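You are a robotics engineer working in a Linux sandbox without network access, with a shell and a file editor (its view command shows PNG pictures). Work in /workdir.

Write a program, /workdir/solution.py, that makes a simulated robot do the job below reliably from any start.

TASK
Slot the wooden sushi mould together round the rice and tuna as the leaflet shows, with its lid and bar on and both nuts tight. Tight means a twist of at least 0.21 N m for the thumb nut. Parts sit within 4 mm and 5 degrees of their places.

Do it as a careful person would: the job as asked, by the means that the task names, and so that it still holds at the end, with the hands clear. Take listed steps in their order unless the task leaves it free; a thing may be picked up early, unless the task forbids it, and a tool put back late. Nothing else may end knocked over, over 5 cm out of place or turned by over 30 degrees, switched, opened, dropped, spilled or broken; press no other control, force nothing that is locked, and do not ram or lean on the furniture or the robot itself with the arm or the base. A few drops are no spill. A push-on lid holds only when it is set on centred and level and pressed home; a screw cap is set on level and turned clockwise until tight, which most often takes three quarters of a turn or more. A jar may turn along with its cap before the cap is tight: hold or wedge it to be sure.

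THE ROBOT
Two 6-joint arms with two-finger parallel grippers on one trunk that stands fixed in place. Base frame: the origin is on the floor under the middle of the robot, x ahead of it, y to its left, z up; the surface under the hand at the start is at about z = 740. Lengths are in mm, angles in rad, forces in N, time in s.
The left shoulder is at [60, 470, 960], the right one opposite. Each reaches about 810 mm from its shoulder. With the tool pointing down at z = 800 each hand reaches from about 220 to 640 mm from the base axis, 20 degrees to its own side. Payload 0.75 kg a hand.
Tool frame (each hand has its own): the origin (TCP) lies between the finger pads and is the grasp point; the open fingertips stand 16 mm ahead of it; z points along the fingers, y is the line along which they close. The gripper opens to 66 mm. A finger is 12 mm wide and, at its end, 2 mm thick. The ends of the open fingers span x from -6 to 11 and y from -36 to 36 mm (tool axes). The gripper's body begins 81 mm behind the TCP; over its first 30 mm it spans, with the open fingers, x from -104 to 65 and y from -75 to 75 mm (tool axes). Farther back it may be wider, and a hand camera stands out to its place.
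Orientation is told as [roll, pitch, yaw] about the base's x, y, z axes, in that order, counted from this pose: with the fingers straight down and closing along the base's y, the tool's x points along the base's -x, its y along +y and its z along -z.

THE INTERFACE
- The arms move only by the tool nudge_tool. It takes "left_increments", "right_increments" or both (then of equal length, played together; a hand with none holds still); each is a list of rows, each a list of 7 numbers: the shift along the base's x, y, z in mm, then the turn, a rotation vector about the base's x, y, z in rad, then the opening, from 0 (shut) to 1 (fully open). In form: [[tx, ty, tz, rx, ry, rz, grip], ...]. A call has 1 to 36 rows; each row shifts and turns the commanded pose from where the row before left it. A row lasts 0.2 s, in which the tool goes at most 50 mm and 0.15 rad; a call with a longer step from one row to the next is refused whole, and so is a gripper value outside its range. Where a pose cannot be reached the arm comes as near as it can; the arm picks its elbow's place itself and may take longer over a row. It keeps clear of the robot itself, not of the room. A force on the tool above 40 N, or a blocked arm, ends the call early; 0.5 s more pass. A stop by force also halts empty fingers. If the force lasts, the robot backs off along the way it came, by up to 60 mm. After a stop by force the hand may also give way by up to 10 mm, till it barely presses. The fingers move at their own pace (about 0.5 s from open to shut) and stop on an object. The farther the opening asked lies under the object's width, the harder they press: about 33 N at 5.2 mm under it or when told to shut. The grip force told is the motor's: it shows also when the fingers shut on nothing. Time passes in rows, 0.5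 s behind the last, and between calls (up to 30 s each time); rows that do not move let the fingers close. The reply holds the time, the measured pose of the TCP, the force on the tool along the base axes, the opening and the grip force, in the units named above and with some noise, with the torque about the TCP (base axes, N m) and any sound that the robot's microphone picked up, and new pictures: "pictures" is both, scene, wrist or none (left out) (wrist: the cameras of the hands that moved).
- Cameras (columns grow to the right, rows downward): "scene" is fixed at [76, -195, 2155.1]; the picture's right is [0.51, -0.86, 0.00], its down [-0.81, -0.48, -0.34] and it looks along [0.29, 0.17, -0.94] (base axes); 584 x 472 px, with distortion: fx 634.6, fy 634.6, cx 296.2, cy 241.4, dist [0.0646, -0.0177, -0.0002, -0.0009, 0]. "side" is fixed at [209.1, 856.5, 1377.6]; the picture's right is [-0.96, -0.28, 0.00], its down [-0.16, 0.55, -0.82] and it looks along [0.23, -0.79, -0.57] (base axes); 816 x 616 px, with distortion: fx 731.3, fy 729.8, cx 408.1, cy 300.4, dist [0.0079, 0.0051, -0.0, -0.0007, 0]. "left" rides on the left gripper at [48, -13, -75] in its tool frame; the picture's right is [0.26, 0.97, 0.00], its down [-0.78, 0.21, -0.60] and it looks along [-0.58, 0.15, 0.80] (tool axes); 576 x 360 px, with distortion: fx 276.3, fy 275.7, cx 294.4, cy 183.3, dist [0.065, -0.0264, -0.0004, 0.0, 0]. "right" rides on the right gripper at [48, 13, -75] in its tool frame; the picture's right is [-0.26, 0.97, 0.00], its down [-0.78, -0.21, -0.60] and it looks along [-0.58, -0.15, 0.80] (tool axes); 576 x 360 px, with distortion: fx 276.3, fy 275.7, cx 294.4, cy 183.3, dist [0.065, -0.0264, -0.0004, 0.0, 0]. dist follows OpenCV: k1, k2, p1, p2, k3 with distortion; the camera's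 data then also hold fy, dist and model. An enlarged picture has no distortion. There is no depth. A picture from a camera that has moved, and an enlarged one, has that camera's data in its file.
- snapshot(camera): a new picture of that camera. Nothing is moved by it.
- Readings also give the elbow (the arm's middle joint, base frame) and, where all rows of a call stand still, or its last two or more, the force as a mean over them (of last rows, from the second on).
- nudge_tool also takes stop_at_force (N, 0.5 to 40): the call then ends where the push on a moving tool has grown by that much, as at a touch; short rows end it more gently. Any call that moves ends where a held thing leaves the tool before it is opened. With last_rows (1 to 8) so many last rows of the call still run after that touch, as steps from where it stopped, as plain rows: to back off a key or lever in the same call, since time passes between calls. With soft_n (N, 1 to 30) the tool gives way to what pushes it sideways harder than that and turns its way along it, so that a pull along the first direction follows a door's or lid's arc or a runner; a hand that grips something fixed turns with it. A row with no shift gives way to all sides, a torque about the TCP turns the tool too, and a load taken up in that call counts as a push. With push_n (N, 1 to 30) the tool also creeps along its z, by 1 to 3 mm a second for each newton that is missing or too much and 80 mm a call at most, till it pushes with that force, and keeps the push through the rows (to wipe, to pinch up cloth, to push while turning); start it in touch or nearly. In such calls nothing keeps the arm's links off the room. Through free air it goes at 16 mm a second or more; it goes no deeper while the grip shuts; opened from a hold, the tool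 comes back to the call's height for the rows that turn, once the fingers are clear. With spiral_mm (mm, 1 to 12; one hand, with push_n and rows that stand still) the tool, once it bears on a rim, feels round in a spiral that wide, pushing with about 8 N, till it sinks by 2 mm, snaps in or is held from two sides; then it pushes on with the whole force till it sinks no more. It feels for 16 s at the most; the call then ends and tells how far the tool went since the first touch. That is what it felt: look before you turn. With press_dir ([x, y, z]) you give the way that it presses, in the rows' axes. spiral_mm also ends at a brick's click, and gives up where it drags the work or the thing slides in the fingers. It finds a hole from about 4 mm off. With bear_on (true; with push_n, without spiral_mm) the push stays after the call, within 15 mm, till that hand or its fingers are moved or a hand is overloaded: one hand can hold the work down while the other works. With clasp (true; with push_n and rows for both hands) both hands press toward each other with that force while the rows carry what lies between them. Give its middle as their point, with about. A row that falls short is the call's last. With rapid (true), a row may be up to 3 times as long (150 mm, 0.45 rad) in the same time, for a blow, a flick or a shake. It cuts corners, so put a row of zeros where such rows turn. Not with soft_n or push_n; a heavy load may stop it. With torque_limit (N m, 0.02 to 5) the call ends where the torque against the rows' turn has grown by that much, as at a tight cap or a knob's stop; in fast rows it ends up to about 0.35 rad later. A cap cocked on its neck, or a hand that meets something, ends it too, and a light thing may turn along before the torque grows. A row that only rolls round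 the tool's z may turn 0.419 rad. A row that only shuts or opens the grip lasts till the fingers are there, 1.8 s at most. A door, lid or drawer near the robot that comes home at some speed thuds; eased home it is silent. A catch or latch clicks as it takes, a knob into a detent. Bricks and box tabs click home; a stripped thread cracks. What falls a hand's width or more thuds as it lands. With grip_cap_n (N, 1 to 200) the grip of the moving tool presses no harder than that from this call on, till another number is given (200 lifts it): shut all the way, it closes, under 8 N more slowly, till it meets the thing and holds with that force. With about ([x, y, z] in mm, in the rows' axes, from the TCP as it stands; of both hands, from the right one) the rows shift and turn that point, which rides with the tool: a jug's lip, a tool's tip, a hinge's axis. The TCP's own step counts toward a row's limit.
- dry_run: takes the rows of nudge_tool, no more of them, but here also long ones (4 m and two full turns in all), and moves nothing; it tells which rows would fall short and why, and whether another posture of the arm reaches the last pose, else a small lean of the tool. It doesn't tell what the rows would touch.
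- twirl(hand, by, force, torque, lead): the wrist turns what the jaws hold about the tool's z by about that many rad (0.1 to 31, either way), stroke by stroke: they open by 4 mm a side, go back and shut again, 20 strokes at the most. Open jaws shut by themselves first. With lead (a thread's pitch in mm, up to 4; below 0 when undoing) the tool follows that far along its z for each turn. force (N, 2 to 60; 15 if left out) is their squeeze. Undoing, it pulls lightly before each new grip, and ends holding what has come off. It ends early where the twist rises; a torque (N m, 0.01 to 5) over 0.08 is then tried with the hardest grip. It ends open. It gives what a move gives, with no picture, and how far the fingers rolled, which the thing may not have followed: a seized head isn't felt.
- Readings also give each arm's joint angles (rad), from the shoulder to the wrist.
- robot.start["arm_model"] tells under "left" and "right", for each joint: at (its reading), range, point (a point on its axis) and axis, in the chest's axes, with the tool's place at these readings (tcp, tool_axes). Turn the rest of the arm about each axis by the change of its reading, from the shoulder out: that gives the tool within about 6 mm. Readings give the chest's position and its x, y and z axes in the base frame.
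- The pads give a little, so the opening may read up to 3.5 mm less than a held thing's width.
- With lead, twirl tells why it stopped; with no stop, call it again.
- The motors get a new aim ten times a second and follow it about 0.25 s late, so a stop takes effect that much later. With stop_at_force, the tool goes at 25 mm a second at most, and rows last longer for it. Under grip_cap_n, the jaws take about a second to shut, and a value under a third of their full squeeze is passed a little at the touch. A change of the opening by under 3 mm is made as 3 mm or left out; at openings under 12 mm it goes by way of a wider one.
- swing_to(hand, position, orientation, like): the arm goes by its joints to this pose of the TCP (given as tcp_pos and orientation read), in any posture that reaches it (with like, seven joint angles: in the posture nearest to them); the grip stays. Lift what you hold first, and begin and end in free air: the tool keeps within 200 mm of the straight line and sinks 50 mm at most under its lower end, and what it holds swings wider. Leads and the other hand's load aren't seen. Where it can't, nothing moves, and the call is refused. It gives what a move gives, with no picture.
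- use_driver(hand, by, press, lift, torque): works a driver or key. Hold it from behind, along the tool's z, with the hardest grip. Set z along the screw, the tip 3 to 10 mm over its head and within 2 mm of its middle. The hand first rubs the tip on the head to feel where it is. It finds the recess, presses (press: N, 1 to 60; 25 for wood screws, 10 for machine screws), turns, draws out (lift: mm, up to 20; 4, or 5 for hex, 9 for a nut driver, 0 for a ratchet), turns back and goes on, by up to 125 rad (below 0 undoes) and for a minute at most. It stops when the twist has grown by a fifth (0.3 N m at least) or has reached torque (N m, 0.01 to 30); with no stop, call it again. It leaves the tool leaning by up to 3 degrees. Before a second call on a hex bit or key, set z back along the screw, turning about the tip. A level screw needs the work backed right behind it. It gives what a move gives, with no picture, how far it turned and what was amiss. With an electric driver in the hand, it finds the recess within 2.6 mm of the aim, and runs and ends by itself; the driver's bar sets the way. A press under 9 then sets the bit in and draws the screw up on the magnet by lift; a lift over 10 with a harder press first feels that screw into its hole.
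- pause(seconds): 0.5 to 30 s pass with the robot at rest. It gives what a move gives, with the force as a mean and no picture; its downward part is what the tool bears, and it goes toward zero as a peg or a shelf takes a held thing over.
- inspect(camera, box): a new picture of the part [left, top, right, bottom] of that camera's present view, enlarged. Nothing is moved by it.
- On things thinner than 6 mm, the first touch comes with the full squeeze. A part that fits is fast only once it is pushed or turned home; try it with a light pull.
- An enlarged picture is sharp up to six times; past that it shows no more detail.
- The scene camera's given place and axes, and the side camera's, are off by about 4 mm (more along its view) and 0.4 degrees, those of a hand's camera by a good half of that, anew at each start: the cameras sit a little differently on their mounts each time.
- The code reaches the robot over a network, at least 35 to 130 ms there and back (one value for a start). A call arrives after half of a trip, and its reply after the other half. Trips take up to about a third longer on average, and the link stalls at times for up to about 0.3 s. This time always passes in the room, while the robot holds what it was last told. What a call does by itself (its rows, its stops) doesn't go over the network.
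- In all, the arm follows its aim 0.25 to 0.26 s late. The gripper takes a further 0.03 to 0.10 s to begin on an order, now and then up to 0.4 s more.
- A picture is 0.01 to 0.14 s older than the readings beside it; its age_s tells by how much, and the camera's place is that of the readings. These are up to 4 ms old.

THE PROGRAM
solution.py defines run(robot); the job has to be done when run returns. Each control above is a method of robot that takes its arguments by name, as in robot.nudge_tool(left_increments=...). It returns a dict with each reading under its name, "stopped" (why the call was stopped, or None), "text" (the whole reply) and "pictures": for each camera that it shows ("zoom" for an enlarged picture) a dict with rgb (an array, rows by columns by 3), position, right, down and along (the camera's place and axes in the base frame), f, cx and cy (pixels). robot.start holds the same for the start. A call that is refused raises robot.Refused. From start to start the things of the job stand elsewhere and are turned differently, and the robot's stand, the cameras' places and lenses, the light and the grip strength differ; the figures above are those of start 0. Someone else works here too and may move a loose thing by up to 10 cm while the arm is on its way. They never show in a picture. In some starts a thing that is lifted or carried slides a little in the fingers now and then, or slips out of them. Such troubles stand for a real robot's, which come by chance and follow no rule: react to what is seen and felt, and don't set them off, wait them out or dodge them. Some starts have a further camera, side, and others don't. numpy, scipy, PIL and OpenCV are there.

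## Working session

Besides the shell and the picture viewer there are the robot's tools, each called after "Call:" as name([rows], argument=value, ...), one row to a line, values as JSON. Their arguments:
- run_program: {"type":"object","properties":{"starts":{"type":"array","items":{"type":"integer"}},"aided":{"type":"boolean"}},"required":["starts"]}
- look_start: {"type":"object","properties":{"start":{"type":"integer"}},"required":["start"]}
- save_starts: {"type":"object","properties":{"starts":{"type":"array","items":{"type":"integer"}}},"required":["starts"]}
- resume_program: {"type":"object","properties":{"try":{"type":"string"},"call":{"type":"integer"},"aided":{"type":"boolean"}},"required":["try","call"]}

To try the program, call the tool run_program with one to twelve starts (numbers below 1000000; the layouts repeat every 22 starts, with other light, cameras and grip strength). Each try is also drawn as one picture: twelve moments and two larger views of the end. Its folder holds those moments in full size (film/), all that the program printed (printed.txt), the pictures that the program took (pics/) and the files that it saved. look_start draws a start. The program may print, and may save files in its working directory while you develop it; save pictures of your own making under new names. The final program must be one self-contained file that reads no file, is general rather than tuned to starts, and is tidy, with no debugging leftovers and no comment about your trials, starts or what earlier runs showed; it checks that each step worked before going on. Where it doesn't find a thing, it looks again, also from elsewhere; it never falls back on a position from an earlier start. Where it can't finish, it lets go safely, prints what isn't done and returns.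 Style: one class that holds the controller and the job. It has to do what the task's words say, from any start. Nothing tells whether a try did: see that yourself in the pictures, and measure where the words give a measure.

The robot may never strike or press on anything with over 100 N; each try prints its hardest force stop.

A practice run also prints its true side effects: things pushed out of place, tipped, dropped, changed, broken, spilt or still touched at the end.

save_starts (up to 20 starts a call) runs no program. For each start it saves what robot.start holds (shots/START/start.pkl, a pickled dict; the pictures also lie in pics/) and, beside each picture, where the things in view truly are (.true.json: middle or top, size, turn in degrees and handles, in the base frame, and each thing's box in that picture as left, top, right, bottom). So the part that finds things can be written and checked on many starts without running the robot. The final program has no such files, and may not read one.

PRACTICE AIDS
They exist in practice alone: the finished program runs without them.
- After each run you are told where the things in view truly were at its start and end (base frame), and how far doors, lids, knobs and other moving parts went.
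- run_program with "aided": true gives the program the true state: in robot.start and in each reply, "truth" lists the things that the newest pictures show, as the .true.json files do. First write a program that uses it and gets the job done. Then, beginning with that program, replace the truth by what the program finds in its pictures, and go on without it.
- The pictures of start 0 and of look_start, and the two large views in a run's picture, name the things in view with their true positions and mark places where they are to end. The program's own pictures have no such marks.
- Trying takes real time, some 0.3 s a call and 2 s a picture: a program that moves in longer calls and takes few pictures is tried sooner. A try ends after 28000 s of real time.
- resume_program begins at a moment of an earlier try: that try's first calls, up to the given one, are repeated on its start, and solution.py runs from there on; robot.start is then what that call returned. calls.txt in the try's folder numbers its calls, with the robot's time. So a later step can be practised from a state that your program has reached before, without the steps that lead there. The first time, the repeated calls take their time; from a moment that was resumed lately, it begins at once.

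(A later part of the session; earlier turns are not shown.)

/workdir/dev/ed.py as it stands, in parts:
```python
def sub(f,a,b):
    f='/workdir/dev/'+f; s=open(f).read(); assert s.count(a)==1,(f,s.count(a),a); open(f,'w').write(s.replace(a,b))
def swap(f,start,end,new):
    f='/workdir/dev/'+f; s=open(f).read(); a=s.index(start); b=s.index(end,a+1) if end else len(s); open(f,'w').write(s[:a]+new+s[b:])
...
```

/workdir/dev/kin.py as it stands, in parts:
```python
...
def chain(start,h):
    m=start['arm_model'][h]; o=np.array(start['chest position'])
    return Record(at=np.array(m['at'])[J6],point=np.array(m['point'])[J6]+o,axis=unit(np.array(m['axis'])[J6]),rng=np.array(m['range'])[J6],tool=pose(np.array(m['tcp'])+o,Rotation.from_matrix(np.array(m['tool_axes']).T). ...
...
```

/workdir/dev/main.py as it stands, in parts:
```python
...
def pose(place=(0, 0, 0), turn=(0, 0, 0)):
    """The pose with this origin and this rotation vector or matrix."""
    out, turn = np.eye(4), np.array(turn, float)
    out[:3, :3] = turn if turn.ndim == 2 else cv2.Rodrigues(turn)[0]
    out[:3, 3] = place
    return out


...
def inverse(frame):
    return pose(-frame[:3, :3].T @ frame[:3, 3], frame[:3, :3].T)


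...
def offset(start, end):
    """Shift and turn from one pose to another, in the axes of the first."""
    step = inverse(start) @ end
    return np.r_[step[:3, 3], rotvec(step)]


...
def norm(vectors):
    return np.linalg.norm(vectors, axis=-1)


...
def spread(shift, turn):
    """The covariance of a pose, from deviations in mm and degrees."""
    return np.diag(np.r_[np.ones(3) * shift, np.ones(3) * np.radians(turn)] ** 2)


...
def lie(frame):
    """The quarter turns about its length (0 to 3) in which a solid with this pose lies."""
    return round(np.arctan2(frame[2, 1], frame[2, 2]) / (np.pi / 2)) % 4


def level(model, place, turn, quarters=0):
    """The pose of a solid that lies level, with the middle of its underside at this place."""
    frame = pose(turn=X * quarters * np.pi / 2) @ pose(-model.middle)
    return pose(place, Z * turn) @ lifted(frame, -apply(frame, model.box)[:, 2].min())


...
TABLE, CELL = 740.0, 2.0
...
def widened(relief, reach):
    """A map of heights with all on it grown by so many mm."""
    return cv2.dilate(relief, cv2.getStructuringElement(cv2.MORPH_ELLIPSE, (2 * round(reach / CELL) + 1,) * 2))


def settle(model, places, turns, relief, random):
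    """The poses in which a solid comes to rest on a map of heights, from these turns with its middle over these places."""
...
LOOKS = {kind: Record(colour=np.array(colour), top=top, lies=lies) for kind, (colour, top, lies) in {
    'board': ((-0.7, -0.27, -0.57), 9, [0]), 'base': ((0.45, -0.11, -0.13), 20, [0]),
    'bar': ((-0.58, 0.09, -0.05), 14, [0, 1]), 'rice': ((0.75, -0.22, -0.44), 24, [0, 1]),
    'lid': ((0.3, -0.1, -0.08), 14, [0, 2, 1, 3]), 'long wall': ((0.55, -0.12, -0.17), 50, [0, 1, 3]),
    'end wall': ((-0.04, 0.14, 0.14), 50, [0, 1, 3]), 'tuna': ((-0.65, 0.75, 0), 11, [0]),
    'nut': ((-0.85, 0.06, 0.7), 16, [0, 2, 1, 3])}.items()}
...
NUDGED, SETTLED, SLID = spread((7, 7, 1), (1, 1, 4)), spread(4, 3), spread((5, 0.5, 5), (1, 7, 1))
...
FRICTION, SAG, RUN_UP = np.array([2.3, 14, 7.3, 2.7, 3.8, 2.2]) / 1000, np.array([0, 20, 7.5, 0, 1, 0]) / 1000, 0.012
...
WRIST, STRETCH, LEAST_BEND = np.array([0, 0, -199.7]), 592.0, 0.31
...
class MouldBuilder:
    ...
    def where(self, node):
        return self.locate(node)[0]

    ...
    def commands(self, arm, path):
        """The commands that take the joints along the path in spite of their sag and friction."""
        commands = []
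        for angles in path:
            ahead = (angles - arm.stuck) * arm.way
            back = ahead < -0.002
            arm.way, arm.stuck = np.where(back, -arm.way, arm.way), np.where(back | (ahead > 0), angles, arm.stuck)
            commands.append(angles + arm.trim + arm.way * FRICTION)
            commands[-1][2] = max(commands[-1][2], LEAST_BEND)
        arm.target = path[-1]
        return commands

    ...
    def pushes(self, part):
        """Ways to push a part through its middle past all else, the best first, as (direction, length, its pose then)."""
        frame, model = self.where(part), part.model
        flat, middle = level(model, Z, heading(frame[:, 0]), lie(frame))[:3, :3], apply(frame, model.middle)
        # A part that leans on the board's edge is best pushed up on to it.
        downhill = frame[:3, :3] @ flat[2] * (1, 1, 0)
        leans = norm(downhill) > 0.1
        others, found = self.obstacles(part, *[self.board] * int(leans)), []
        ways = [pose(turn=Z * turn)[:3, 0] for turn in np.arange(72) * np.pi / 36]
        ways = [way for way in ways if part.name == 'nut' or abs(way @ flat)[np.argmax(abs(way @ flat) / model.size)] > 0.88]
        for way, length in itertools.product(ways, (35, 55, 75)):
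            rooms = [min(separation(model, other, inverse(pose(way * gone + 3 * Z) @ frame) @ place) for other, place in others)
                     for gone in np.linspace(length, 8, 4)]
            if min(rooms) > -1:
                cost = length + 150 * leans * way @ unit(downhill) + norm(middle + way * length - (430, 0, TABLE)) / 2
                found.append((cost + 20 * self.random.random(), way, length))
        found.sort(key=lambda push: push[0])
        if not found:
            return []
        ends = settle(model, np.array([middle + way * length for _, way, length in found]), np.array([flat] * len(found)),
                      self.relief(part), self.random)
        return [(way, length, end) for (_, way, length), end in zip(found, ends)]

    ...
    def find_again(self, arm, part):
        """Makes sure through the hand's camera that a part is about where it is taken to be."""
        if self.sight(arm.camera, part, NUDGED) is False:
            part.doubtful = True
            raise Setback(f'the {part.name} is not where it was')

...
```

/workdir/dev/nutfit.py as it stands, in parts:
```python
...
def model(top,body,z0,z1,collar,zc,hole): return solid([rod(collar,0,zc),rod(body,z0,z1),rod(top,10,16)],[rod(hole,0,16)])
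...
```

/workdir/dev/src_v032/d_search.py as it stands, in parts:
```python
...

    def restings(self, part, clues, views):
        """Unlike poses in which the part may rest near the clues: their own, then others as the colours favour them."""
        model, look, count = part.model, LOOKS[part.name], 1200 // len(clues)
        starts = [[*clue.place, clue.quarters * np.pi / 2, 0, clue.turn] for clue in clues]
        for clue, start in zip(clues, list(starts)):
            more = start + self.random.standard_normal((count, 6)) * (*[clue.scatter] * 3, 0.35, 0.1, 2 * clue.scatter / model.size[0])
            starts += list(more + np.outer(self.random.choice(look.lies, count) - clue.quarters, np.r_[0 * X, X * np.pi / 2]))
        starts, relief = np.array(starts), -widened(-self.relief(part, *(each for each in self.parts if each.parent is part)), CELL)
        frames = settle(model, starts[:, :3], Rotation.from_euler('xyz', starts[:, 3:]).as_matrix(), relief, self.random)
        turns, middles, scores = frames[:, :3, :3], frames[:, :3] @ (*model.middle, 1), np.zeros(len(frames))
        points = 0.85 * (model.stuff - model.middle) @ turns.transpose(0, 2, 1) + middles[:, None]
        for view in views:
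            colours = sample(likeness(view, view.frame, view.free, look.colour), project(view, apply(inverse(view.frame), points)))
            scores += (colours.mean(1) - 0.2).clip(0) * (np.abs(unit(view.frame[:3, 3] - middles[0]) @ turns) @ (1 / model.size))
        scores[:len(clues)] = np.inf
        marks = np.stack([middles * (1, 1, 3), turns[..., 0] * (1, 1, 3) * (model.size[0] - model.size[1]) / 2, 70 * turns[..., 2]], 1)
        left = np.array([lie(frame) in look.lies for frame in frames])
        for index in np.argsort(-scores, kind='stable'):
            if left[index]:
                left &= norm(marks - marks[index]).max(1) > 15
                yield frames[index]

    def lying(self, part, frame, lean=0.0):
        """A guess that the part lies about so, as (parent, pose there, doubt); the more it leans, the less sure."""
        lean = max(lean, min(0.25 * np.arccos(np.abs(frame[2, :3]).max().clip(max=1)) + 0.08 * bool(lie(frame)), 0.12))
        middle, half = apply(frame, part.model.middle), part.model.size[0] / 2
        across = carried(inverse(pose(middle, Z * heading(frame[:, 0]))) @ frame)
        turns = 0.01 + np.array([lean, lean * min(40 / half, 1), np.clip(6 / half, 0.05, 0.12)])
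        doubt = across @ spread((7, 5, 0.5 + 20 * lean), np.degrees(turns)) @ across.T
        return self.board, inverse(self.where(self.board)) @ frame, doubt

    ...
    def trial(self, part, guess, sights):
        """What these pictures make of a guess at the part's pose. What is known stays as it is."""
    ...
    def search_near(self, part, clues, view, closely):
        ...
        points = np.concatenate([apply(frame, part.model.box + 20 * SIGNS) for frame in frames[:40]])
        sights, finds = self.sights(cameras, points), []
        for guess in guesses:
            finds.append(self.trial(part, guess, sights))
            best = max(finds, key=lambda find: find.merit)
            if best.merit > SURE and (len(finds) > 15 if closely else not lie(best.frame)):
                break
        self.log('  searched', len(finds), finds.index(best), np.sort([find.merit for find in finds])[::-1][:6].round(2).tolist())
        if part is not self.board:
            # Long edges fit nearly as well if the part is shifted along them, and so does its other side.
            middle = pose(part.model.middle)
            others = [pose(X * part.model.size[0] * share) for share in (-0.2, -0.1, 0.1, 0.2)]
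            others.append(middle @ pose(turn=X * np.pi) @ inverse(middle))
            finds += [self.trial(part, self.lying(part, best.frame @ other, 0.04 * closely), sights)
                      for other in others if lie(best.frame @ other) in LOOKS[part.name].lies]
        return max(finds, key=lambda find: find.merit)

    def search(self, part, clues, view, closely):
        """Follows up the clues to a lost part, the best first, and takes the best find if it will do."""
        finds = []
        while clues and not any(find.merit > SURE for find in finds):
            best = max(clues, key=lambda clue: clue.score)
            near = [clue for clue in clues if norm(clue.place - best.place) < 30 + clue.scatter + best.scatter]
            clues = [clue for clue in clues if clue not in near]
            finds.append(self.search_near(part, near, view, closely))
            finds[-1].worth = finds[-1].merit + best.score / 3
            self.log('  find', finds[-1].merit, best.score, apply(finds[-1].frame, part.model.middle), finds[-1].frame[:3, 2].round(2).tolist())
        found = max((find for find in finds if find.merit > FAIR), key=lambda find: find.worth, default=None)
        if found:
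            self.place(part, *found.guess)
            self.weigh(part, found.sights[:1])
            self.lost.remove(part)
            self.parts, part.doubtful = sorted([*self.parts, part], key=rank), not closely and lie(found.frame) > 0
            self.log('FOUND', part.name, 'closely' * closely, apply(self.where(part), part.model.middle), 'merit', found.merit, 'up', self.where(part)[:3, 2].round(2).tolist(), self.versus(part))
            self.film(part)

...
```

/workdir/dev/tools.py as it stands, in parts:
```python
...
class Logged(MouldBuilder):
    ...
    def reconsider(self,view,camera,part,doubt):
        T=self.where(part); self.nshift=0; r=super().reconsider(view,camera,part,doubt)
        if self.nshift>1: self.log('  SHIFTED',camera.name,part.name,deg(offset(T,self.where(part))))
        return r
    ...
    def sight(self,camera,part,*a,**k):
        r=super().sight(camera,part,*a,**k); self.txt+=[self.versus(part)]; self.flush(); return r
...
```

View /tmp/m.png

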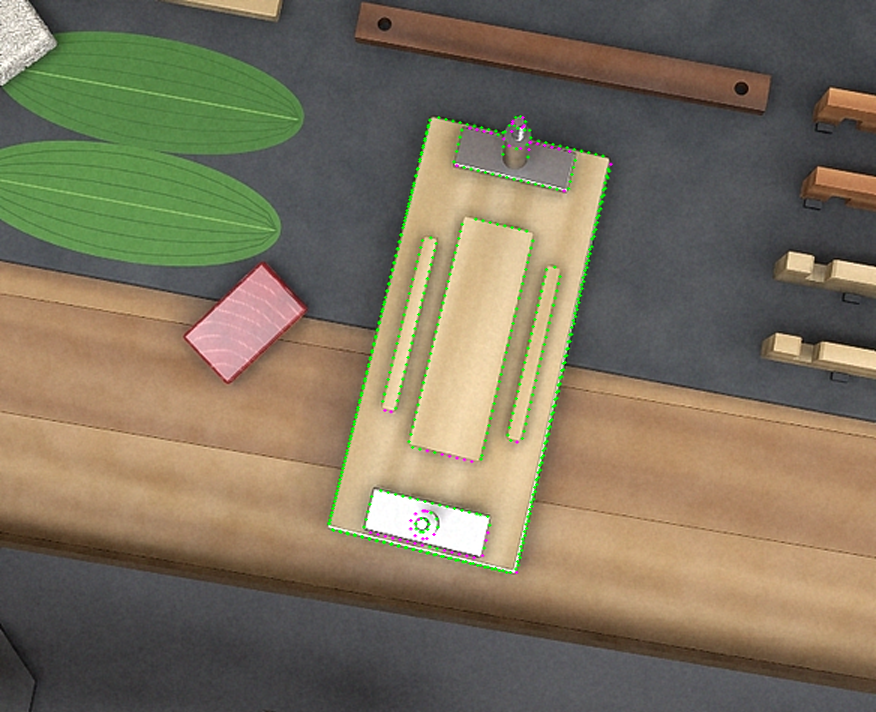

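```bash
cd /workdir/dev; cat > e.py <<'E'
from ed import *
S='src/d_search.py'
sub(M,"""        commands = []
        for angles in path:
            ahead""","""        commands, (lowest, highest) = [], arm.chain.limits.T
        path = np.clip(path, lowest + 0.04, highest - 0.04)
        for angles in path:
            ahead""")
sub(M,"""            commands.append(angles + arm.trim + arm.way * FRICTION)
            commands[-1][2] = max(commands[-1][2], LEAST_BEND)
""","""            commands.append((angles + arm.trim + arm.way * FRICTION).clip(lowest + 0.01, highest - 0.01))
            commands[-1][2] = max(commands[-1][2], LEAST_BEND)
""")
sub(H,"""        if self.sight(arm.camera, part, NUDGED) is False:""","""        lean = leaning(self.where(part))
        if self.sight(arm.camera, part, NUDGED + spread((0, 0, 15 * lean), np.degrees(lean) / 2)) is False:""")
sub(A,'''def level(model, place''','''def leaning(frame):
    """By what angle a solid with this pose is off lying level on any of its sides."""
    return np.arccos(np.abs(frame[2, :3]).max().clip(max=1))


def level(model, place''')
sub(S,"min(0.25 * np.arccos(np.abs(frame[2, :3]).max().clip(max=1)) + 0.08","min(0.25 * leaning(frame) + 0.08")
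sub(S,"""    def restings(self, part, clues, views):""","""    def rests(self, part, places, turns):
        \"\"\"The poses in which the part comes to rest on all else, from these turns with its middle over these places.\"\"\"
        relief = self.relief(part, *(each for each in self.parts if each.parent is part))
        return settle(part.model, places, np.broadcast_to(turns, (len(places), 3, 3)), -widened(-relief, CELL), self.random)

    def restings(self, part, clues, views):""")
sub(S,"""        starts, relief = np.array(starts), -widened(-self.relief(part, *(each for each in self.parts if each.parent is part)), CELL)
        frames = settle(model, starts[:, :3], Rotation.from_euler('xyz', starts[:, 3:]).as_matrix(), relief, self.random)
""","""        places, angles = np.hsplit(np.array(starts), 2)
        frames = self.rests(part, places, Rotation.from_euler('xyz', angles).as_matrix())
""")
swap(S,"        if part is not self.board:\n            # Long edges","    def search(self","""        if part is not self.board:
            finds += [self.trial(part, self.lying(part, frame, 0.04 * closely), sights) for frame in self.twins(part, best.frame)]
        return max(finds, key=lambda find: find.merit)

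    def twins(self, part, frame):
        \"\"\"Poses that look much like this one: shifted along its long edges, turned over, or tipped the other way.\"\"\"
        middle, shifts = pose(part.model.middle), 12 * np.array([X, -X, Y, -Y])
        found = [frame @ pose(X * part.model.size[0] * share) for share in (-0.2, -0.1, 0.1, 0.2)]
        found.append(frame @ middle @ pose(turn=X * np.pi) @ inverse(middle))
        tipped = self.rests(part, (frame @ middle)[:3, 3] + shifts, frame[:3, :3])
        found += [pose(-shift) @ each for shift, each in zip(shifts, tipped)]
        return [each for each in found if lie(each) in LOOKS[part.name].lies]

""")
sub(H,"""        ends = settle(model, np.array([middle + way * length for _, way, length in found]), np.array([flat] * len(found)),
                      self.relief(part), self.random)
""","""        ends = self.rests(part, np.array([middle + way * length for _, way, length in found]), flat)
""")
sub('tools.py',"if self.nshift>1: self.log","if norm(offset(T,self.where(part))*np.repeat((1,50),3))>2: self.log")
E
python e.py; python build.py; python -c "import main"
```

```text
(no output)
```

Call:
run_program(starts=[32,6,9,14,17,19,33,34,35,37,38,21], aided=true)

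```text
start 32: the program ran to its end; ended at 1943 s after 1017 calls; force stops 0; side effects: none; picture: runs/033_start32/film.png
truly, at the start (base frame, mm): mould base middle [359.0, 142.0, 815.0], turned -4.0 degrees; rice bar middle [478.0, 531.0, 759.0], turned -44.0 degrees; tuna slice middle [665.0, 392.0, 754.0], turned -55.0 degrees; tuna slice middle [347.0, 296.0, 753.0], turned -38.0 degrees; long wall middle [384.0, -164.0, 774.0], turned -91.0 degrees; long wall middle [439.0, -166.0, 774.0], turned -91.0 degrees; end wall middle [500.0, -122.0, 774.0], turned -91.0 degrees; end wall middle [555.0, -123.0, 774.0], turned -91.0 degrees; mould lid middle [585.0, 392.0, 765.0], turned -91.0 degrees; clamp bar middle [565.0, 112.0, 756.0], turned -91.0 degrees; thumb nut middle [605.0, -146.0, 757.0], turned 27.0 degrees; thumb nut middle [625.0, -199.0, 757.0], turned -157.0 degrees; black cutting board middle [505.0, 113.0, 748.0], turned -91.0 degrees
truly, at the end (base frame, mm): mould base middle [276.0, -23.0, 806.0], turned 90.0 degrees; rice bar middle [276.0, -24.0, 780.0], turned 90.0 degrees; tuna slice middle [277.0, -62.0, 797.0], turned 90.0 degrees; tuna slice middle [277.0, 17.0, 797.0], turned 90.0 degrees; long wall middle [245.0, -23.0, 786.0], turned 90.0 degrees; long wall middle [307.0, -24.0, 785.0], turned -90.0 degrees; end wall middle [275.0, -109.0, 785.0], turned 180.0 degrees; end wall middle [277.0, 63.0, 785.0], turned 179.0 degrees; mould lid middle [275.0, -23.0, 819.0], turned -90.0 degrees; clamp bar middle [276.0, -24.0, 843.0], turned -91.0 degrees; thumb nut middle [275.0, -149.0, 858.0], turned 111.0 degrees; thumb nut middle [276.0, 103.0, 858.0], turned -71.0 degrees
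Setback: the end wall is not where it was.
The mould is together and both nuts are tight.

start 6: the program ran to its end; ended at 1990 s after 1006 calls; force stops 0; side effects: none; picture: runs/033_start6/film.png
truly, at the start (base frame, mm): mould base middle [396.0, 139.0, 815.0], turned -154.0 degrees; rice bar middle [336.0, 437.0, 760.0], turned -6.0 degrees; tuna slice middle [659.0, 385.0, 752.0], turned -94.0 degrees; tuna slice middle [390.0, 308.0, 754.0], turned 16.0 degrees; long wall middle [398.0, -173.0, 774.0], turned -89.0 degrees; long wall middle [453.0, -172.0, 774.0], turned -89.0 degrees; end wall middle [512.0, -125.0, 774.0], turned -89.0 degrees; end wall middle [567.0, -124.0, 774.0], turned -89.0 degrees; mould lid middle [511.0, 473.0, 765.0], turned -121.0 degrees; clamp bar middle [631.0, 100.0, 756.0], turned 90.0 degrees; thumb nut middle [583.0, -249.0, 757.0], turned -109.0 degrees; thumb nut middle [658.0, -142.0, 757.0], turned 1.0 degrees; black cutting board middle [507.0, 109.0, 748.0], turned -89.0 degrees
truly, at the end (base frame, mm): mould base middle [279.0, -28.0, 806.0], turned -88.0 degrees; rice bar middle [279.0, -27.0, 780.0], turned 91.0 degrees; tuna slice middle [281.0, -68.0, 797.0], turned -89.0 degrees; tuna slice middle [279.0, 10.0, 797.0], turned -89.0 degrees; long wall middle [249.0, -29.0, 785.0], turned 91.0 degrees; long wall middle [310.0, -27.0, 785.0], turned 91.0 degrees; end wall middle [282.0, -114.0, 785.0], turned -179.0 degrees; end wall middle [277.0, 58.0, 785.0], turned -179.0 degrees; mould lid middle [279.0, -28.0, 819.0], turned -89.0 degrees; clamp bar middle [279.0, -28.0, 843.0], turned 91.0 degrees; thumb nut middle [283.0, -154.0, 858.0], turned -23.0 degrees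; thumb nut middle [276.0, 98.0, 858.0], turned 133.0 degrees
Setback: the fingers do not get round the tuna.
Setback: the bar is not where it was.
The mould is together and both nuts are tight.

start 9: the program ran to its end; ended at 1927 s after 984 calls; force stops 0; side effects: none; picture: runs/033_start9/film.png
truly, at the start (base frame, mm): mould base middle [452.0, 70.0, 815.0], turned -90.0 degrees; rice bar middle [366.0, 379.0, 761.0], turned 59.0 degrees; tuna slice middle [490.0, 353.0, 754.0], turned 1.0 degrees; tuna slice middle [345.0, 240.0, 752.0], turned -86.0 degrees; long wall middle [392.0, -210.0, 774.0], turned -90.0 degrees; long wall middle [447.0, -210.0, 774.0], turned -90.0 degrees; end wall middle [507.0, -165.0, 774.0], turned -90.0 degrees; end wall middle [562.0, -165.0, 774.0], turned -90.0 degrees; mould lid middle [556.0, 430.0, 765.0], turned 179.0 degrees; clamp bar middle [616.0, 100.0, 756.0], turned 106.0 degrees; thumb nut middle [501.0, -373.0, 748.0], turned -113.0 degrees; thumb nut middle [668.0, -202.0, 753.0], turned 56.0 degrees; black cutting board middle [507.0, 70.0, 748.0], turned -90.0 degrees
truly, at the end (base frame, mm): mould base middle [280.0, -24.0, 806.0], turned -89.0 degrees; rice bar middle [279.0, -24.0, 780.0], turned -89.0 degrees; tuna slice middle [280.0, -61.0, 797.0], turned 90.0 degrees; tuna slice middle [279.0, 16.0, 797.0], turned 90.0 degrees; long wall middle [249.0, -24.0, 785.0], turned 90.0 degrees; long wall middle [311.0, -24.0, 785.0], turned 90.0 degrees; end wall middle [280.0, -110.0, 785.0], turned -179.0 degrees; end wall middle [279.0, 62.0, 785.0], turned -179.0 degrees; mould lid middle [280.0, -25.0, 819.0], turned 91.0 degrees; clamp bar middle [280.0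, -24.0, 843.0], turned 90.0 degrees; thumb nut middle [281.0, -150.0, 858.0], turned 11.0 degrees; thumb nut middle [278.0, 102.0, 858.0], turned -145.0 degrees
Setback: the tuna has slipped from the fingers.
The mould is together and both nuts are tight.

start 14: the program ran to its end; ended at 1901 s after 937 calls; force stops 0; side effects: none; picture: runs/033_start14/film.png
truly, at the start (base frame, mm): mould base middle [397.0, 149.0, 814.0], turned 97.0 degrees; rice bar middle [373.0, 428.0, 752.0], turned 84.0 degrees; tuna slice middle [541.0, 459.0, 754.0], turned -89.0 degrees; tuna slice middle [556.0, 339.0, 754.0], turned 86.0 degrees; long wall middle [449.0, -157.0, 774.0], turned -89.0 degrees; long wall middle [504.0, -156.0, 774.0], turned -89.0 degrees; end wall middle [563.0, -110.0, 774.0], turned -89.0 degrees; end wall middle [618.0, -109.0, 774.0], turned -89.0 degrees; mould lid middle [624.0, 436.0, 765.0], turned -86.0 degrees; clamp bar middle [696.0, 267.0, 756.0], turned -87.0 degrees; thumb nut middle [618.0, -267.0, 757.0], turned 142.0 degrees; thumb nut middle [552.0, -313.0, 748.0], turned -18.0 degrees; black cutting board middle [560.0, 125.0, 748.0], turned -89.0 degrees
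truly, at the end (base frame, mm): mould base middle [335.0, -20.0, 806.0], turned 92.0 degrees; rice bar middle [334.0, -20.0, 780.0], turned -89.0 degrees; tuna slice middle [336.0, -59.0, 797.0], turned 91.0 degrees; tuna slice middle [334.0, 17.0, 797.0], turned 91.0 degrees; long wall middle [366.0, -19.0, 785.0], turned -89.0 degrees; long wall middle [304.0, -21.0, 785.0], turned -89.0 degrees; end wall middle [333.0, 66.0, 785.0], turned -179.0 degrees; end wall middle [336.0, -106.0, 785.0], turned -179.0 degrees; mould lid middle [334.0, -20.0, 819.0], turned -88.0 degrees; clamp bar middle [335.0, -20.0, 843.0], turned -88.0 degrees; thumb nut middle [331.0, 106.0, 858.0], turned -135.0 degrees; thumb nut middle [338.0, -146.0, 858.0], turned 69.0 degrees
Setback: the long wall has slipped from the fingers.
Setback: the end wall is not where it was.
Setback: the lid has slipped from the fingers.
The mould is together and both nuts are tight.

start 17: the program ran to its end; ended at 1151 s after 617 calls; force stops 0; side effects: none; picture: runs/033_start17/film.png
truly, at the start (base frame, mm): mould base middle [373.0, 47.0, 815.0], turned 6.0 degrees; rice bar middle [413.0, 457.0, 761.0], turned -21.0 degrees; tuna slice middle [542.0, 471.0, 754.0], turned 94.0 degrees; tuna slice middle [493.0, 322.0, 754.0], turned -90.0 degrees; long wall middle [391.0, -183.0, 774.0], turned -90.0 degrees; long wall middle [446.0, -184.0, 774.0], turned -90.0 degrees; end wall middle [506.0, -139.0, 774.0], turned -90.0 degrees; end wall middle [561.0, -139.0, 774.0], turned -90.0 degrees; mould lid middle [665.0, 476.0, 764.0], turned 88.0 degrees; clamp bar middle [567.0, 96.0, 756.0], turned -90.0 degrees; thumb nut middle [634.0, -285.0, 757.0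], turned 158.0 degrees; thumb nut middle [656.0, -190.0, 757.0], turned 130.0 degrees; black cutting board middle [507.0, 96.0, 748.0], turned -90.0 degrees
truly, at the end (base frame, mm): mould base middle [279.0, -26.0, 806.0], turned 91.0 degrees; rice bar middle [279.0, -26.0, 780.0], turned -89.0 degrees; tuna slice middle [280.0, -64.0, 797.0], turned -89.0 degrees; tuna slice middle [279.0, 13.0, 797.0], turned 91.0 degrees; long wall middle [248.0, -27.0, 786.0], turned 91.0 degrees; long wall middle [310.0, -26.0, 785.0], turned -89.0 degrees; end wall middle [281.0, -112.0, 786.0], turned -179.0 degrees; end wall middle [278.0, 59.0, 785.0], turned -180.0 degrees; mould lid middle [665.0, 476.0, 763.0], turned 89.0 degrees; clamp bar middle [567.0, 96.0, 756.0], turned -90.0 degrees; thumb nut middle [634.0, -285.0, 757.0], turned 158.0 degrees; thumb nut middle [656.0, -190.0, 757.0], turned 130.0 degrees
Setback: the left arm was stopped on its way.
Setback: the right arm was stopped on its way.
Setback: the right arm was stopped on its way.
Setback: the right arm was stopped on its way.
Setback: the end wall will not sit right.
Setback: the end wall will not sit right.
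Setback: the end wall will not sit right.
Setback: the end wall will not sit right.
Setback: the end wall will not sit right.
Setback: the end wall will not sit right.
Not done: end wall, lid, bar, nut, nut.

start 19: the program ran to its end; ended at 1623 s after 845 calls; force stops 0; side effects: none; picture: runs/033_start19/film.png
truly, at the start (base frame, mm): mould base middle [452.0, 70.0, 815.0], turned -90.0 degrees; rice bar middle [342.0, 352.0, 760.0], turned -11.0 degrees; tuna slice middle [670.0, 344.0, 752.0], turned -51.0 degrees; tuna slice middle [408.0, 265.0, 754.0], turned -162.0 degrees; long wall middle [392.0, -210.0, 774.0], turned -90.0 degrees; long wall middle [447.0, -210.0, 774.0], turned -90.0 degrees; end wall middle [507.0, -165.0, 774.0], turned -90.0 degrees; end wall middle [562.0, -165.0, 774.0], turned -90.0 degrees; mould lid middle [534.0, 447.0, 765.0], turned 27.0 degrees; clamp bar middle [605.0, 43.0, 756.0], turned 112.0 degrees; thumb nut middle [641.0, -299.0, 757.0], turned -74.0 degrees; thumb nut middle [639.0, -166.0, 757.0], turned 84.0 degrees; black cutting board middle [507.0, 70.0, 748.0], turned -90.0 degrees
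truly, at the end (base frame, mm): mould base middle [280.0, -11.0, 806.0], turned -88.0 degrees; rice bar middle [280.0, -10.0, 780.0], turned 92.0 degrees; tuna slice middle [281.0, -50.0, 797.0], turned -88.0 degrees; tuna slice middle [279.0, 29.0, 797.0], turned -88.0 degrees; long wall middle [249.0, -11.0, 785.0], turned 91.0 degrees; long wall middle [311.0, -10.0, 785.0], turned -89.0 degrees; end wall middle [282.0, -96.0, 785.0], turned -178.0 degrees; end wall middle [278.0, 75.0, 785.0], turned -179.0 degrees; mould lid middle [280.0, -11.0, 819.0], turned -89.0 degrees; clamp bar middle [280.0, -11.0, 843.0], turned 92.0 degrees; thumb nut middle [276.0, 115.0, 858.0], turned 11.0 degrees; thumb nut middle [283.0, -137.0, 858.0], turned 170.0 degrees
The mould is together and both nuts are tight.

start 33: the program ran to its end; ended at 1773 s after 902 calls; force stops 0; side effects: none; picture: runs/033_start33/film.png
truly, at the start (base frame, mm): mould base middle [361.0, 35.0, 815.0], turned 5.0 degrees; rice bar middle [367.0, 385.0, 761.0], turned 46.0 degrees; tuna slice middle [500.0, 435.0, 754.0], turned -173.0 degrees; tuna slice middle [503.0, 331.0, 754.0], turned 75.0 degrees; long wall middle [392.0, -210.0, 774.0], turned -90.0 degrees; long wall middle [447.0, -210.0, 774.0], turned -90.0 degrees; end wall middle [507.0, -165.0, 774.0], turned -90.0 degrees; end wall middle [562.0, -165.0, 774.0], turned -90.0 degrees; mould lid middle [640.0, 321.0, 765.0], turned -90.0 degrees; clamp bar middle [567.0, 70.0, 756.0], turned -90.0 degrees; thumb nut middle [582.0, -323.0, 757.0], turned -104.0 degrees; thumb nut middle [520.0, -358.0, 748.0], turned -39.0 degrees; black cutting board middle [507.0, 70.0, 748.0], turned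 -90.0 degrees
truly, at the end (base frame, mm): mould base middle [279.0, -33.0, 806.0], turned 91.0 degrees; rice bar middle [279.0, -32.0, 780.0], turned -89.0 degrees; tuna slice middle [280.0, -71.0, 797.0], turned -89.0 degrees; tuna slice middle [279.0, 7.0, 797.0], turned 91.0 degrees; long wall middle [248.0, -33.0, 785.0], turned 91.0 degrees; long wall middle [310.0, -32.0, 785.0], turned 91.0 degrees; end wall middle [280.0, -119.0, 785.0], turned -179.0 degrees; end wall middle [277.0, 53.0, 785.0], turned -179.0 degrees; mould lid middle [279.0, -32.0, 819.0], turned -89.0 degrees; clamp bar middle [279.0, -33.0, 843.0], turned -88.0 degrees; thumb nut middle [276.0, 93.0, 858.0], turned -19.0 degrees; thumb nut middle [282.0, -159.0, 858.0], turned 50.0 degrees
Setback: the base is not where it was.
Setback: the nut has slipped from the fingers.
The mould is together and both nuts are tight.

start 34: the program ran to its end; ended at 1588 s after 834 calls; force stops 0; side effects: none; picture: runs/033_start34/film.png
truly, at the start (base frame, mm): mould base middle [369.0, 53.0, 815.0], turned -5.0 degrees; rice bar middle [352.0, 425.0, 760.0], turned 32.0 degrees; tuna slice middle [406.0, 276.0, 754.0], turned 94.0 degrees; tuna slice middle [556.0, 486.0, 752.0], turned 126.0 degrees; long wall middle [392.0, -210.0, 774.0], turned -90.0 degrees; long wall middle [447.0, -210.0, 774.0], turned -90.0 degrees; end wall middle [507.0, -165.0, 774.0], turned -90.0 degrees; end wall middle [562.0, -165.0, 774.0], turned -90.0 degrees; mould lid middle [571.0, 334.0, 765.0], turned 103.0 degrees; clamp bar middle [567.0, 70.0, 756.0], turned -90.0 degrees; thumb nut middle [543.0, -358.0, 748.0], turned 133.0 degrees; thumb nut middle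 [650.0, -166.0, 757.0], turned -88.0 degrees; black cutting board middle [507.0, 70.0, 748.0], turned -90.0 degrees
truly, at the end (base frame, mm): mould base middle [275.0, -26.0, 806.0], turned 89.0 degrees; rice bar middle [276.0, -27.0, 780.0], turned 89.0 degrees; tuna slice middle [278.0, 13.0, 797.0], turned -91.0 degrees; tuna slice middle [276.0, -64.0, 797.0], turned 89.0 degrees; long wall middle [245.0, -26.0, 785.0], turned 89.0 degrees; long wall middle [307.0, -26.0, 785.0], turned 89.0 degrees; end wall middle [274.0, -112.0, 785.0], turned 179.0 degrees; end wall middle [277.0, 60.0, 785.0], turned 179.0 degrees; mould lid middle [276.0, -26.0, 819.0], turned 89.0 degrees; clamp bar middle [275.0, -26.0, 843.0], turned -91.0 degrees; thumb nut middle [274.0, -152.0, 858.0], turned -141.0 degrees; thumb nut middle [277.0, 100.0, 858.0], turned -1.0 degrees
The mould is together and both nuts are tight.

start 35: the program ran to its end; ended at 1712 s after 891 calls; force stops 0; side effects: none; picture: runs/033_start35/film.png
truly, at the start (base frame, mm): mould base middle [435.0, 14.0, 815.0], turned -90.0 degrees; rice bar middle [350.0, 334.0, 760.0], turned 14.0 degrees; tuna slice middle [527.0, 217.0, 754.0], turned 15.0 degrees; tuna slice middle [405.0, 232.0, 754.0], turned 156.0 degrees; long wall middle [392.0, -260.0, 774.0], turned -90.0 degrees; long wall middle [447.0, -260.0, 774.0], turned -90.0 degrees; end wall middle [507.0, -215.0, 774.0], turned -90.0 degrees; end wall middle [562.0, -215.0, 774.0], turned -90.0 degrees; mould lid middle [634.0, 315.0, 765.0], turned 176.0 degrees; clamp bar middle [567.0, 20.0, 756.0], turned -90.0 degrees; thumb nut middle [646.0, -319.0, 757.0], turned 10.0 degrees; thumb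 nut middle [622.0, -369.0, 757.0], turned 176.0 degrees; black cutting board middle [507.0, 20.0, 748.0], turned -90.0 degrees
truly, at the end (base frame, mm): mould base middle [276.0, -24.0, 806.0], turned -90.0 degrees; rice bar middle [276.0, -25.0, 780.0], turned 90.0 degrees; tuna slice middle [276.0, -63.0, 797.0], turned -90.0 degrees; tuna slice middle [276.0, 13.0, 797.0], turned -90.0 degrees; long wall middle [245.0, -24.0, 785.0], turned 90.0 degrees; long wall middle [307.0, -24.0, 785.0], turned -90.0 degrees; end wall middle [276.0, -110.0, 785.0], turned 180.0 degrees; end wall middle [277.0, 62.0, 785.0], turned 180.0 degrees; mould lid middle [276.0, -25.0, 819.0], turned 90.0 degrees; clamp bar middle [276.0, -24.0, 843.0], turned -90.0 degrees; thumb nut middle [276.0, -150.0, 858.0], turned 98.0 degrees; thumb nut middle [276.0, 102.0, 858.0], turned -103.0 degrees
The mould is together and both nuts are tight.

start 37: the program ran to its end; ended at 1827 s after 939 calls; force stops 1, the hardest at 40 N; side effects: none; picture: runs/033_start37/film.png
truly, at the start (base frame, mm): mould base middle [452.0, 20.0, 815.0], turned -90.0 degrees; rice bar middle [362.0, 354.0, 761.0], turned 153.0 degrees; tuna slice middle [494.0, 409.0, 754.0], turned 124.0 degrees; tuna slice middle [518.0, 295.0, 754.0], turned -15.0 degrees; long wall middle [392.0, -260.0, 774.0], turned -90.0 degrees; long wall middle [447.0, -260.0, 774.0], turned -90.0 degrees; end wall middle [507.0, -215.0, 774.0], turned -90.0 degrees; end wall middle [562.0, -215.0, 774.0], turned -90.0 degrees; mould lid middle [624.0, 254.0, 765.0], turned -84.0 degrees; clamp bar middle [614.0, -72.0, 756.0], turned -91.0 degrees; thumb nut middle [529.0, -332.0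, 757.0], turned 42.0 degrees; thumb nut middle [628.0, -259.0, 757.0], turned 69.0 degrees; black cutting board middle [507.0, 20.0, 748.0], turned -90.0 degrees
truly, at the end (base frame, mm): mould base middle [275.0, -23.0, 806.0], turned -90.0 degrees; rice bar middle [276.0, -22.0, 780.0], turned 90.0 degrees; tuna slice middle [276.0, -61.0, 797.0], turned -90.0 degrees; tuna slice middle [277.0, 17.0, 797.0], turned 90.0 degrees; long wall middle [244.0, -23.0, 785.0], turned 90.0 degrees; long wall middle [306.0, -23.0, 785.0], turned 90.0 degrees; end wall middle [275.0, -109.0, 785.0], turned -180.0 degrees; end wall middle [275.0, 63.0, 785.0], turned 180.0 degrees; mould lid middle [275.0, -22.0, 819.0], turned -90.0 degrees; clamp bar middle [275.0, -23.0, 843.0], turned -90.0 degrees; thumb nut middle [276.0, -149.0, 858.0], turned 127.0 degrees; thumb nut middle [275.0, 103.0, 858.0], turned 156.0 degrees
Setback: the tuna is not where it was.
Setback: the tuna is not where it was.
The mould is together and both nuts are tight.

start 38: the program ran to its end; ended at 1640 s after 858 calls; force stops 0; side effects: none; picture: runs/033_start38/film.png
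truly, at the start (base frame, mm): mould base middle [370.0, 75.0, 815.0], turned 20.0 degrees; rice bar middle [350.0, 349.0, 760.0], turned -54.0 degrees; tuna slice middle [535.0, 423.0, 754.0], turned 108.0 degrees; tuna slice middle [492.0, 296.0, 754.0], turned -90.0 degrees; long wall middle [392.0, -210.0, 774.0], turned -90.0 degrees; long wall middle [447.0, -210.0, 774.0], turned -90.0 degrees; end wall middle [507.0, -165.0, 774.0], turned -90.0 degrees; end wall middle [562.0, -165.0, 774.0], turned -90.0 degrees; mould lid middle [631.0, 388.0, 765.0], turned -89.0 degrees; clamp bar middle [573.0, 133.0, 756.0], turned -91.0 degrees; thumb nut middle [607.0, -215.0, 757.0], turned -140.0 degrees; thumb nut middle [593.0, -304.0, 757.0], turned -106.0 degrees; black cutting board middle [507.0, 70.0, 748.0], turned -90.0 degrees
truly, at the end (base frame, mm): mould base middle [278.0, -26.0, 806.0], turned 90.0 degrees; rice bar middle [278.0, -24.0, 780.0], turned 90.0 degrees; tuna slice middle [278.0, -64.0, 797.0], turned 90.0 degrees; tuna slice middle [278.0, 13.0, 797.0], turned 90.0 degrees; long wall middle [247.0, -25.0, 786.0], turned 90.0 degrees; long wall middle [309.0, -26.0, 785.0], turned 90.0 degrees; end wall middle [277.0, -112.0, 786.0], turned 180.0 degrees; end wall middle [278.0, 60.0, 785.0], turned 180.0 degrees; mould lid middle [277.0, -25.0, 819.0], turned -90.0 degrees; clamp bar middle [278.0, -26.0, 843.0], turned -91.0 degrees; thumb nut middle [277.0, -152.0, 858.0], turned -57.0 degrees; thumb nut middle [279.0, 100.0, 858.0], turned -21.0 degrees
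The mould is together and both nuts are tight.

start 21: the program ran to its end; ended at 1321 s after 617 calls; force stops 0; side effects: none; picture: runs/033_start21/film.png
truly, at the start (base frame, mm): mould base middle [442.0, 17.0, 815.0], turned 176.0 degrees; rice bar middle [368.0, 348.0, 757.0], turned 111.0 degrees; tuna slice middle [488.0, 270.0, 754.0], turned 67.0 degrees; tuna slice middle [598.0, 312.0, 754.0], turned -178.0 degrees; long wall middle [445.0, -220.0, 774.0], turned -90.0 degrees; long wall middle [500.0, -219.0, 774.0], turned -90.0 degrees; end wall middle [559.0, -174.0, 774.0], turned -90.0 degrees; end wall middle [614.0, -174.0, 774.0], turned -90.0 degrees; mould lid middle [646.0, 447.0, 765.0], turned -125.0 degrees; clamp bar middle [618.0, 61.0, 756.0], turned -90.0 degrees; thumb nut middle [702.0, -297.0, 757.0], turned 130.0 degrees; thumb nut middle [584.0, -274.0, 757.0], turned 142.0 degrees; black cutting board middle [558.0, 61.0, 748.0], turned -90.0 degrees
truly, at the end (base frame, mm): mould base middle [329.0, -27.0, 806.0], turned -90.0 degrees; rice bar middle [328.0, -27.0, 780.0], turned -90.0 degrees; tuna slice middle [328.0, 10.0, 797.0], turned -89.0 degrees; tuna slice middle [329.0, -67.0, 797.0], turned 91.0 degrees; long wall middle [298.0, -28.0, 785.0], turned 90.0 degrees; long wall middle [360.0, -27.0, 785.0], turned -90.0 degrees; end wall middle [329.0, -113.0, 785.0], turned 180.0 degrees; end wall middle [329.0, 58.0, 785.0], turned 180.0 degrees; mould lid middle [329.0, -28.0, 819.0], turned 90.0 degrees; clamp bar middle [659.0, 31.0, 756.0], turned -91.0 degrees; thumb nut middle [702.0, -297.0, 757.0], turned 130.0 degrees; thumb nut middle [584.0, -274.0, 757.0],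 turned 142.0 degrees
Setback: the bar is not where it was.
Setback: no hand can take the bar.
Setback: no hand can take the bar.
Setback: no hand can take the bar.
Setback: no hand can take the bar.
Setback: no hand can take the bar.
Not done: bar, nut, nut.
```

```bash
cd /workdir; grep -n "STOP\|SETBACK" runs/033_start17/log.txt | cut -c1-330; grep "FINISH\|PRESSED\|RELEASED end\|  down" runs/033_start17/log.txt | tail -24 | cut -c1-150
```

```text
110:[117] STOP None ['left hand out of reach, approached as far as the arm can: row 28 (row 28: the arm would meet the other arm; short by 11.0 mm and 0.0 rad)'] [66.1, 66.1] []
111:[117] SETBACK the left arm was stopped on its way
115:[118] STOP None ['right hand out of reach, approached as far as the arm can: row 1 (row 1: the arm would meet the other arm; short by 3.0 mm and 0.0 rad)'] [66.1, 66.1] []
116:[118] SETBACK the right arm was stopped on its way
119:[119] STOP None ['right hand out of reach, approached as far as the arm can: row 1 (row 1: the arm would meet the other arm; short by 5.0 mm and 0.017 rad)'] [66.1, 66.1] []
120:[119] SETBACK the right arm was stopped on its way
123:[120] STOP None ['right hand out of reach, approached as far as the arm can: row 1 (row 1: the arm would meet the other arm; short by 6.0 mm and 0.017 rad)'] [66.1, 66.1] []
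124:[120] SETBACK the right arm was stopped on its way
568:[800] SETBACK the end wall will not sit right
608:[868] SETBACK the end wall will not sit right
646:[934] SETBACK the end wall will not sit right
685:[1001] SETBACK the end wall will not sit right
724:[1067] SETBACK the end wall will not sit right
762:[1132] SETBACK the end wall will not sit right
[474] FINISH long wall True [0.2 1.2 0.5]
[519]   down [ 0.2 -0.4  5.3] [0.3 0.6 5.9] bottom 5.0
[544]   PRESSED long wall True [-0.3  0.1 -0.4 -0.7 -0.2 -0. ]
[544] FINISH long wall True [0.4 0.7 0.8]
[596]   down [ 0.4  0.5 12.1] [ 0.7  0.6 12.4] bottom 12.49
[603]   RELEASED end wall True [ 0.9 -0.2 11.9  0.  -0.3 -0.2]
[626]   PRESSED end wall True [ 0.2  0.2  0.4  0.  -0.4 -0.1]
[626] FINISH end wall True [0.3 0.2 0.8]
[698]   down [ 1.2 -1.3 22.5] [ 1.5  1.4 22.6] bottom 13.65
[747]   down [ 0.4 -0.  14.1] [ 0.9  0.3 14.6] bottom 13.89
[755]   RELEASED end wall True [ 0.2 -0.3 14.9  0.6 -0.9 -0.3]
[777]   PRESSED end wall True [ 0.1 -0.9 16.4 -3.1  2.9  1.5]
[800]   PRESSED end wall True [-0.7 -1.8 -0.9 -3.5  3.1  1.5]
[800] FINISH end wall False [3.2 2.2 4.4]
[800] FINISH end wall False [3.2 2.2 4.4]
[800] FINISH end wall False [3.2 2.2 4.4]
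[800] FINISH end wall False [3.2 2.2 4.4]
[800] FINISH end wall False [3.2 2.2 4.4]
[800] FINISH end wall False [3.2 2.2 4.4]
[800] FINISH end wall False [3.2 2.2 4.4]
[800] FINISH end wall False [3.2 2.2 4.4]
[800] FINISH end wall False [3.2 2.2 4.4]
[800] FINISH end wall False [3.2 2.2 4.4]
[800] FINISH end wall False [3.2 2.2 4.4]
```

```bash
cd /workdir; grep -n "STOP\|SETBACK\|PLAN\|FOUND.*closely\|SHOVE" runs/033_start21/log.txt | tail -14| cut -c1-230; for s in 32 6 14 33 37; do echo == $s; grep "STOP\|SETBACK\|SHOVE\|closely" runs/033_start$s/log.txt | grep -v "torque grew" | cut -c1-200; done
```

```text
404:[569] PLAN end wall right cost 6.2 direct [ 7.9 -0.  52.4] pitch -0.75 roll -0.1 lie 0 gap 28
503:[742] PLAN lid left cost 1.3 direct [-3.4  0.  35.9] pitch -0.45 roll 0 lie 0 gap 40
544:[810] PLAN bar left cost 17.1 aside [-72.    0.   19.5] pitch 0.6 roll -0.2 lie 0 gap 42
548:[820] SETBACK the bar is not where it was
563:[856] FOUND bar closely [659.8  30.7 756.8] merit 0.76 up [-0.01, 0.0, 1.0] ERR[ 0.8 -1.   0.8] yaw -0.6 tilt 0.7/0
578:[892] SETBACK no hand can take the bar
593:[952] FOUND bar closely [660.   30.8 756.5] merit 0.75 up [-0.01, 0.0, 1.0] ERR[ 0.8 -0.6  0.6] yaw -0.6 tilt 0.6/0
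608:[987] SETBACK no hand can take the bar
623:[1048] FOUND bar closely [659.9  30.9 757.1] merit 0.76 up [-0.02, 0.0, 1.0] ERR[ 0.7 -0.5  1.2] yaw -0.6 tilt 1.0/0
638:[1083] SETBACK no hand can take the bar
653:[1142] FOUND bar closely [660.1  30.8 756.4] merit 0.75 up [-0.01, 0.0, 1.0] ERR[ 0.8 -0.6  0.6] yaw -0.6 tilt 0.8/0
668:[1177] SETBACK no hand can take the bar
683:[1238] FOUND bar closely [660.   31.  756.6] merit 0.76 up [-0.02, 0.0, 1.0] ERR[ 0.7 -0.5  0.7] yaw -0.7 tilt 0.9/0
698:[1272] SETBACK no hand can take the bar
== 32
[98] FOUND base closely [360.3 146.2 813.1] merit 0.62 up [-0.0, 0.0, 1.0] ERR[360.3 146.2 747.1] yaw -0.0 tilt 0.2/0
[148] FOUND tuna closely [347.7 300.1 751.9] merit 0.61 up [-0.14, 0.01, 0.99] ERR[-0.4  0.2  0.2] yaw -0.1 tilt 8.3/10
[826] SETBACK the end wall is not where it was
[859] FOUND end wall closely [ 556.9 -119.5  774.5] merit 0.67 up [-0.01, 0.0, 1.0] ERR[ 0.9 -0.2  1.3] yaw -0.0 tilt 0.6/0
== 6
[463] SHOVE tuna left [694.4 395.7 757.9] [ 0.3  0.1 -1. ] [-33.8  -9.1   0. ]
[501] SETBACK the fingers do not get round the tuna
[537] FOUND tuna closely [657.3 385.8 752.2] merit 0.6 up [0.29, 0.01, 0.96] ERR[ 1.8 -0.9  1.2] yaw -0.2 tilt 16.8/16
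[575] SHOVE tuna left [691.6 389.4 757.9] [ 0.3  0.  -1. ] [-34.9  -3.1   0. ]
[655] FOUND tuna closely [639.6 384.4 755.2] merit 0.67 up [0.03, 0.0, 1.0] ERR[ 0.7 -0.4  2.1] yaw -0.5 tilt 1.6/0
[1161] SETBACK the bar is not where it was
[1194] FOUND bar closely [532.7 132.7 755.8] merit 0.78 up [-0.01, -0.0, 1.0] ERR[ 0.9 -0.7  0.5] yaw 0.1 tilt 0.5/0
== 14
[395] STOP stopped in row 5 (right hand): the held thing left the tool; the commanded pose is now the measured one [] [65.9, 0.0] [('long wall', array([ 442.5, -155.1,  771.4]))]
[395] SETBACK the long wall has slipped from the fingers
[429] FOUND long wall closely [ 441.5 -156.3  772.5] merit 0.71 up [0.0, 0.0, 1.0] ERR[ 1.5 -0.1 -1.4] yaw -0.2 tilt 0.2/0
[602] SETBACK the end wall is not where it was
[637] FOUND end wall closely [ 556.3 -108.6  773. ] merit 0.69 up [-0.0, 0.0, 1.0] ERR[ 1.7  0.3 -1. ] yaw -0.2 tilt 0.4/0
[958] SETBACK the lid has slipped from the fingers
[995] FOUND lid closely [616.8 437.9 766.2] merit 0.7 up [-0.01, -0.01, 1.0] ERR[-0.1  0.2  0.9] yaw 0.1 tilt 0.9/0
== 33
[101] SETBACK the base is not where it was
[128] FOUND base closely [359.   36.2 814.9] merit 0.63 up [0.0, -0.0, 1.0] ERR[ 3.9 -1.9  2.1] yaw 0.7 tilt 0.2/0
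[1321] STOP stopped in row 7 (right hand): the held thing left the tool; the commanded pose is now the measured one [] [66.0, 0.0] [('nut', array([ 581.6, -320.7,  779.3]))]
[1321] SETBACK the nut has slipped from the fingers
[1351] FOUND nut closely [ 577.  -322.9  757.5] merit 0.68 up [0.01, -0.0, 1.0] ERR[2.2 1.  1.3] yaw -74.7 tilt 0.4/0
== 37
[241] SETBACK the tuna is not where it was
[268] FOUND tuna closely [516.3 295.8 754.5] merit 0.67 up [0.01, 0.0, 1.0] ERR[ 1.6 -0.9  2.1] yaw -0.3 tilt 0.4/0
[315] SETBACK the tuna is not where it was
[344] FOUND tuna closely [492.5 410.4 753.9] merit 0.63 up [0.02, 0.03, 1.0] ERR[ 1.6 -0.4  1.6] yaw -0.5 tilt 1.8/0
[1119] STOP stopped in row 11 (right hand): the force on the tool passed its limit at 40 N (the readings are from after the stop); the commanded pose is now the measured one [] [65.9, 6.8] []
```

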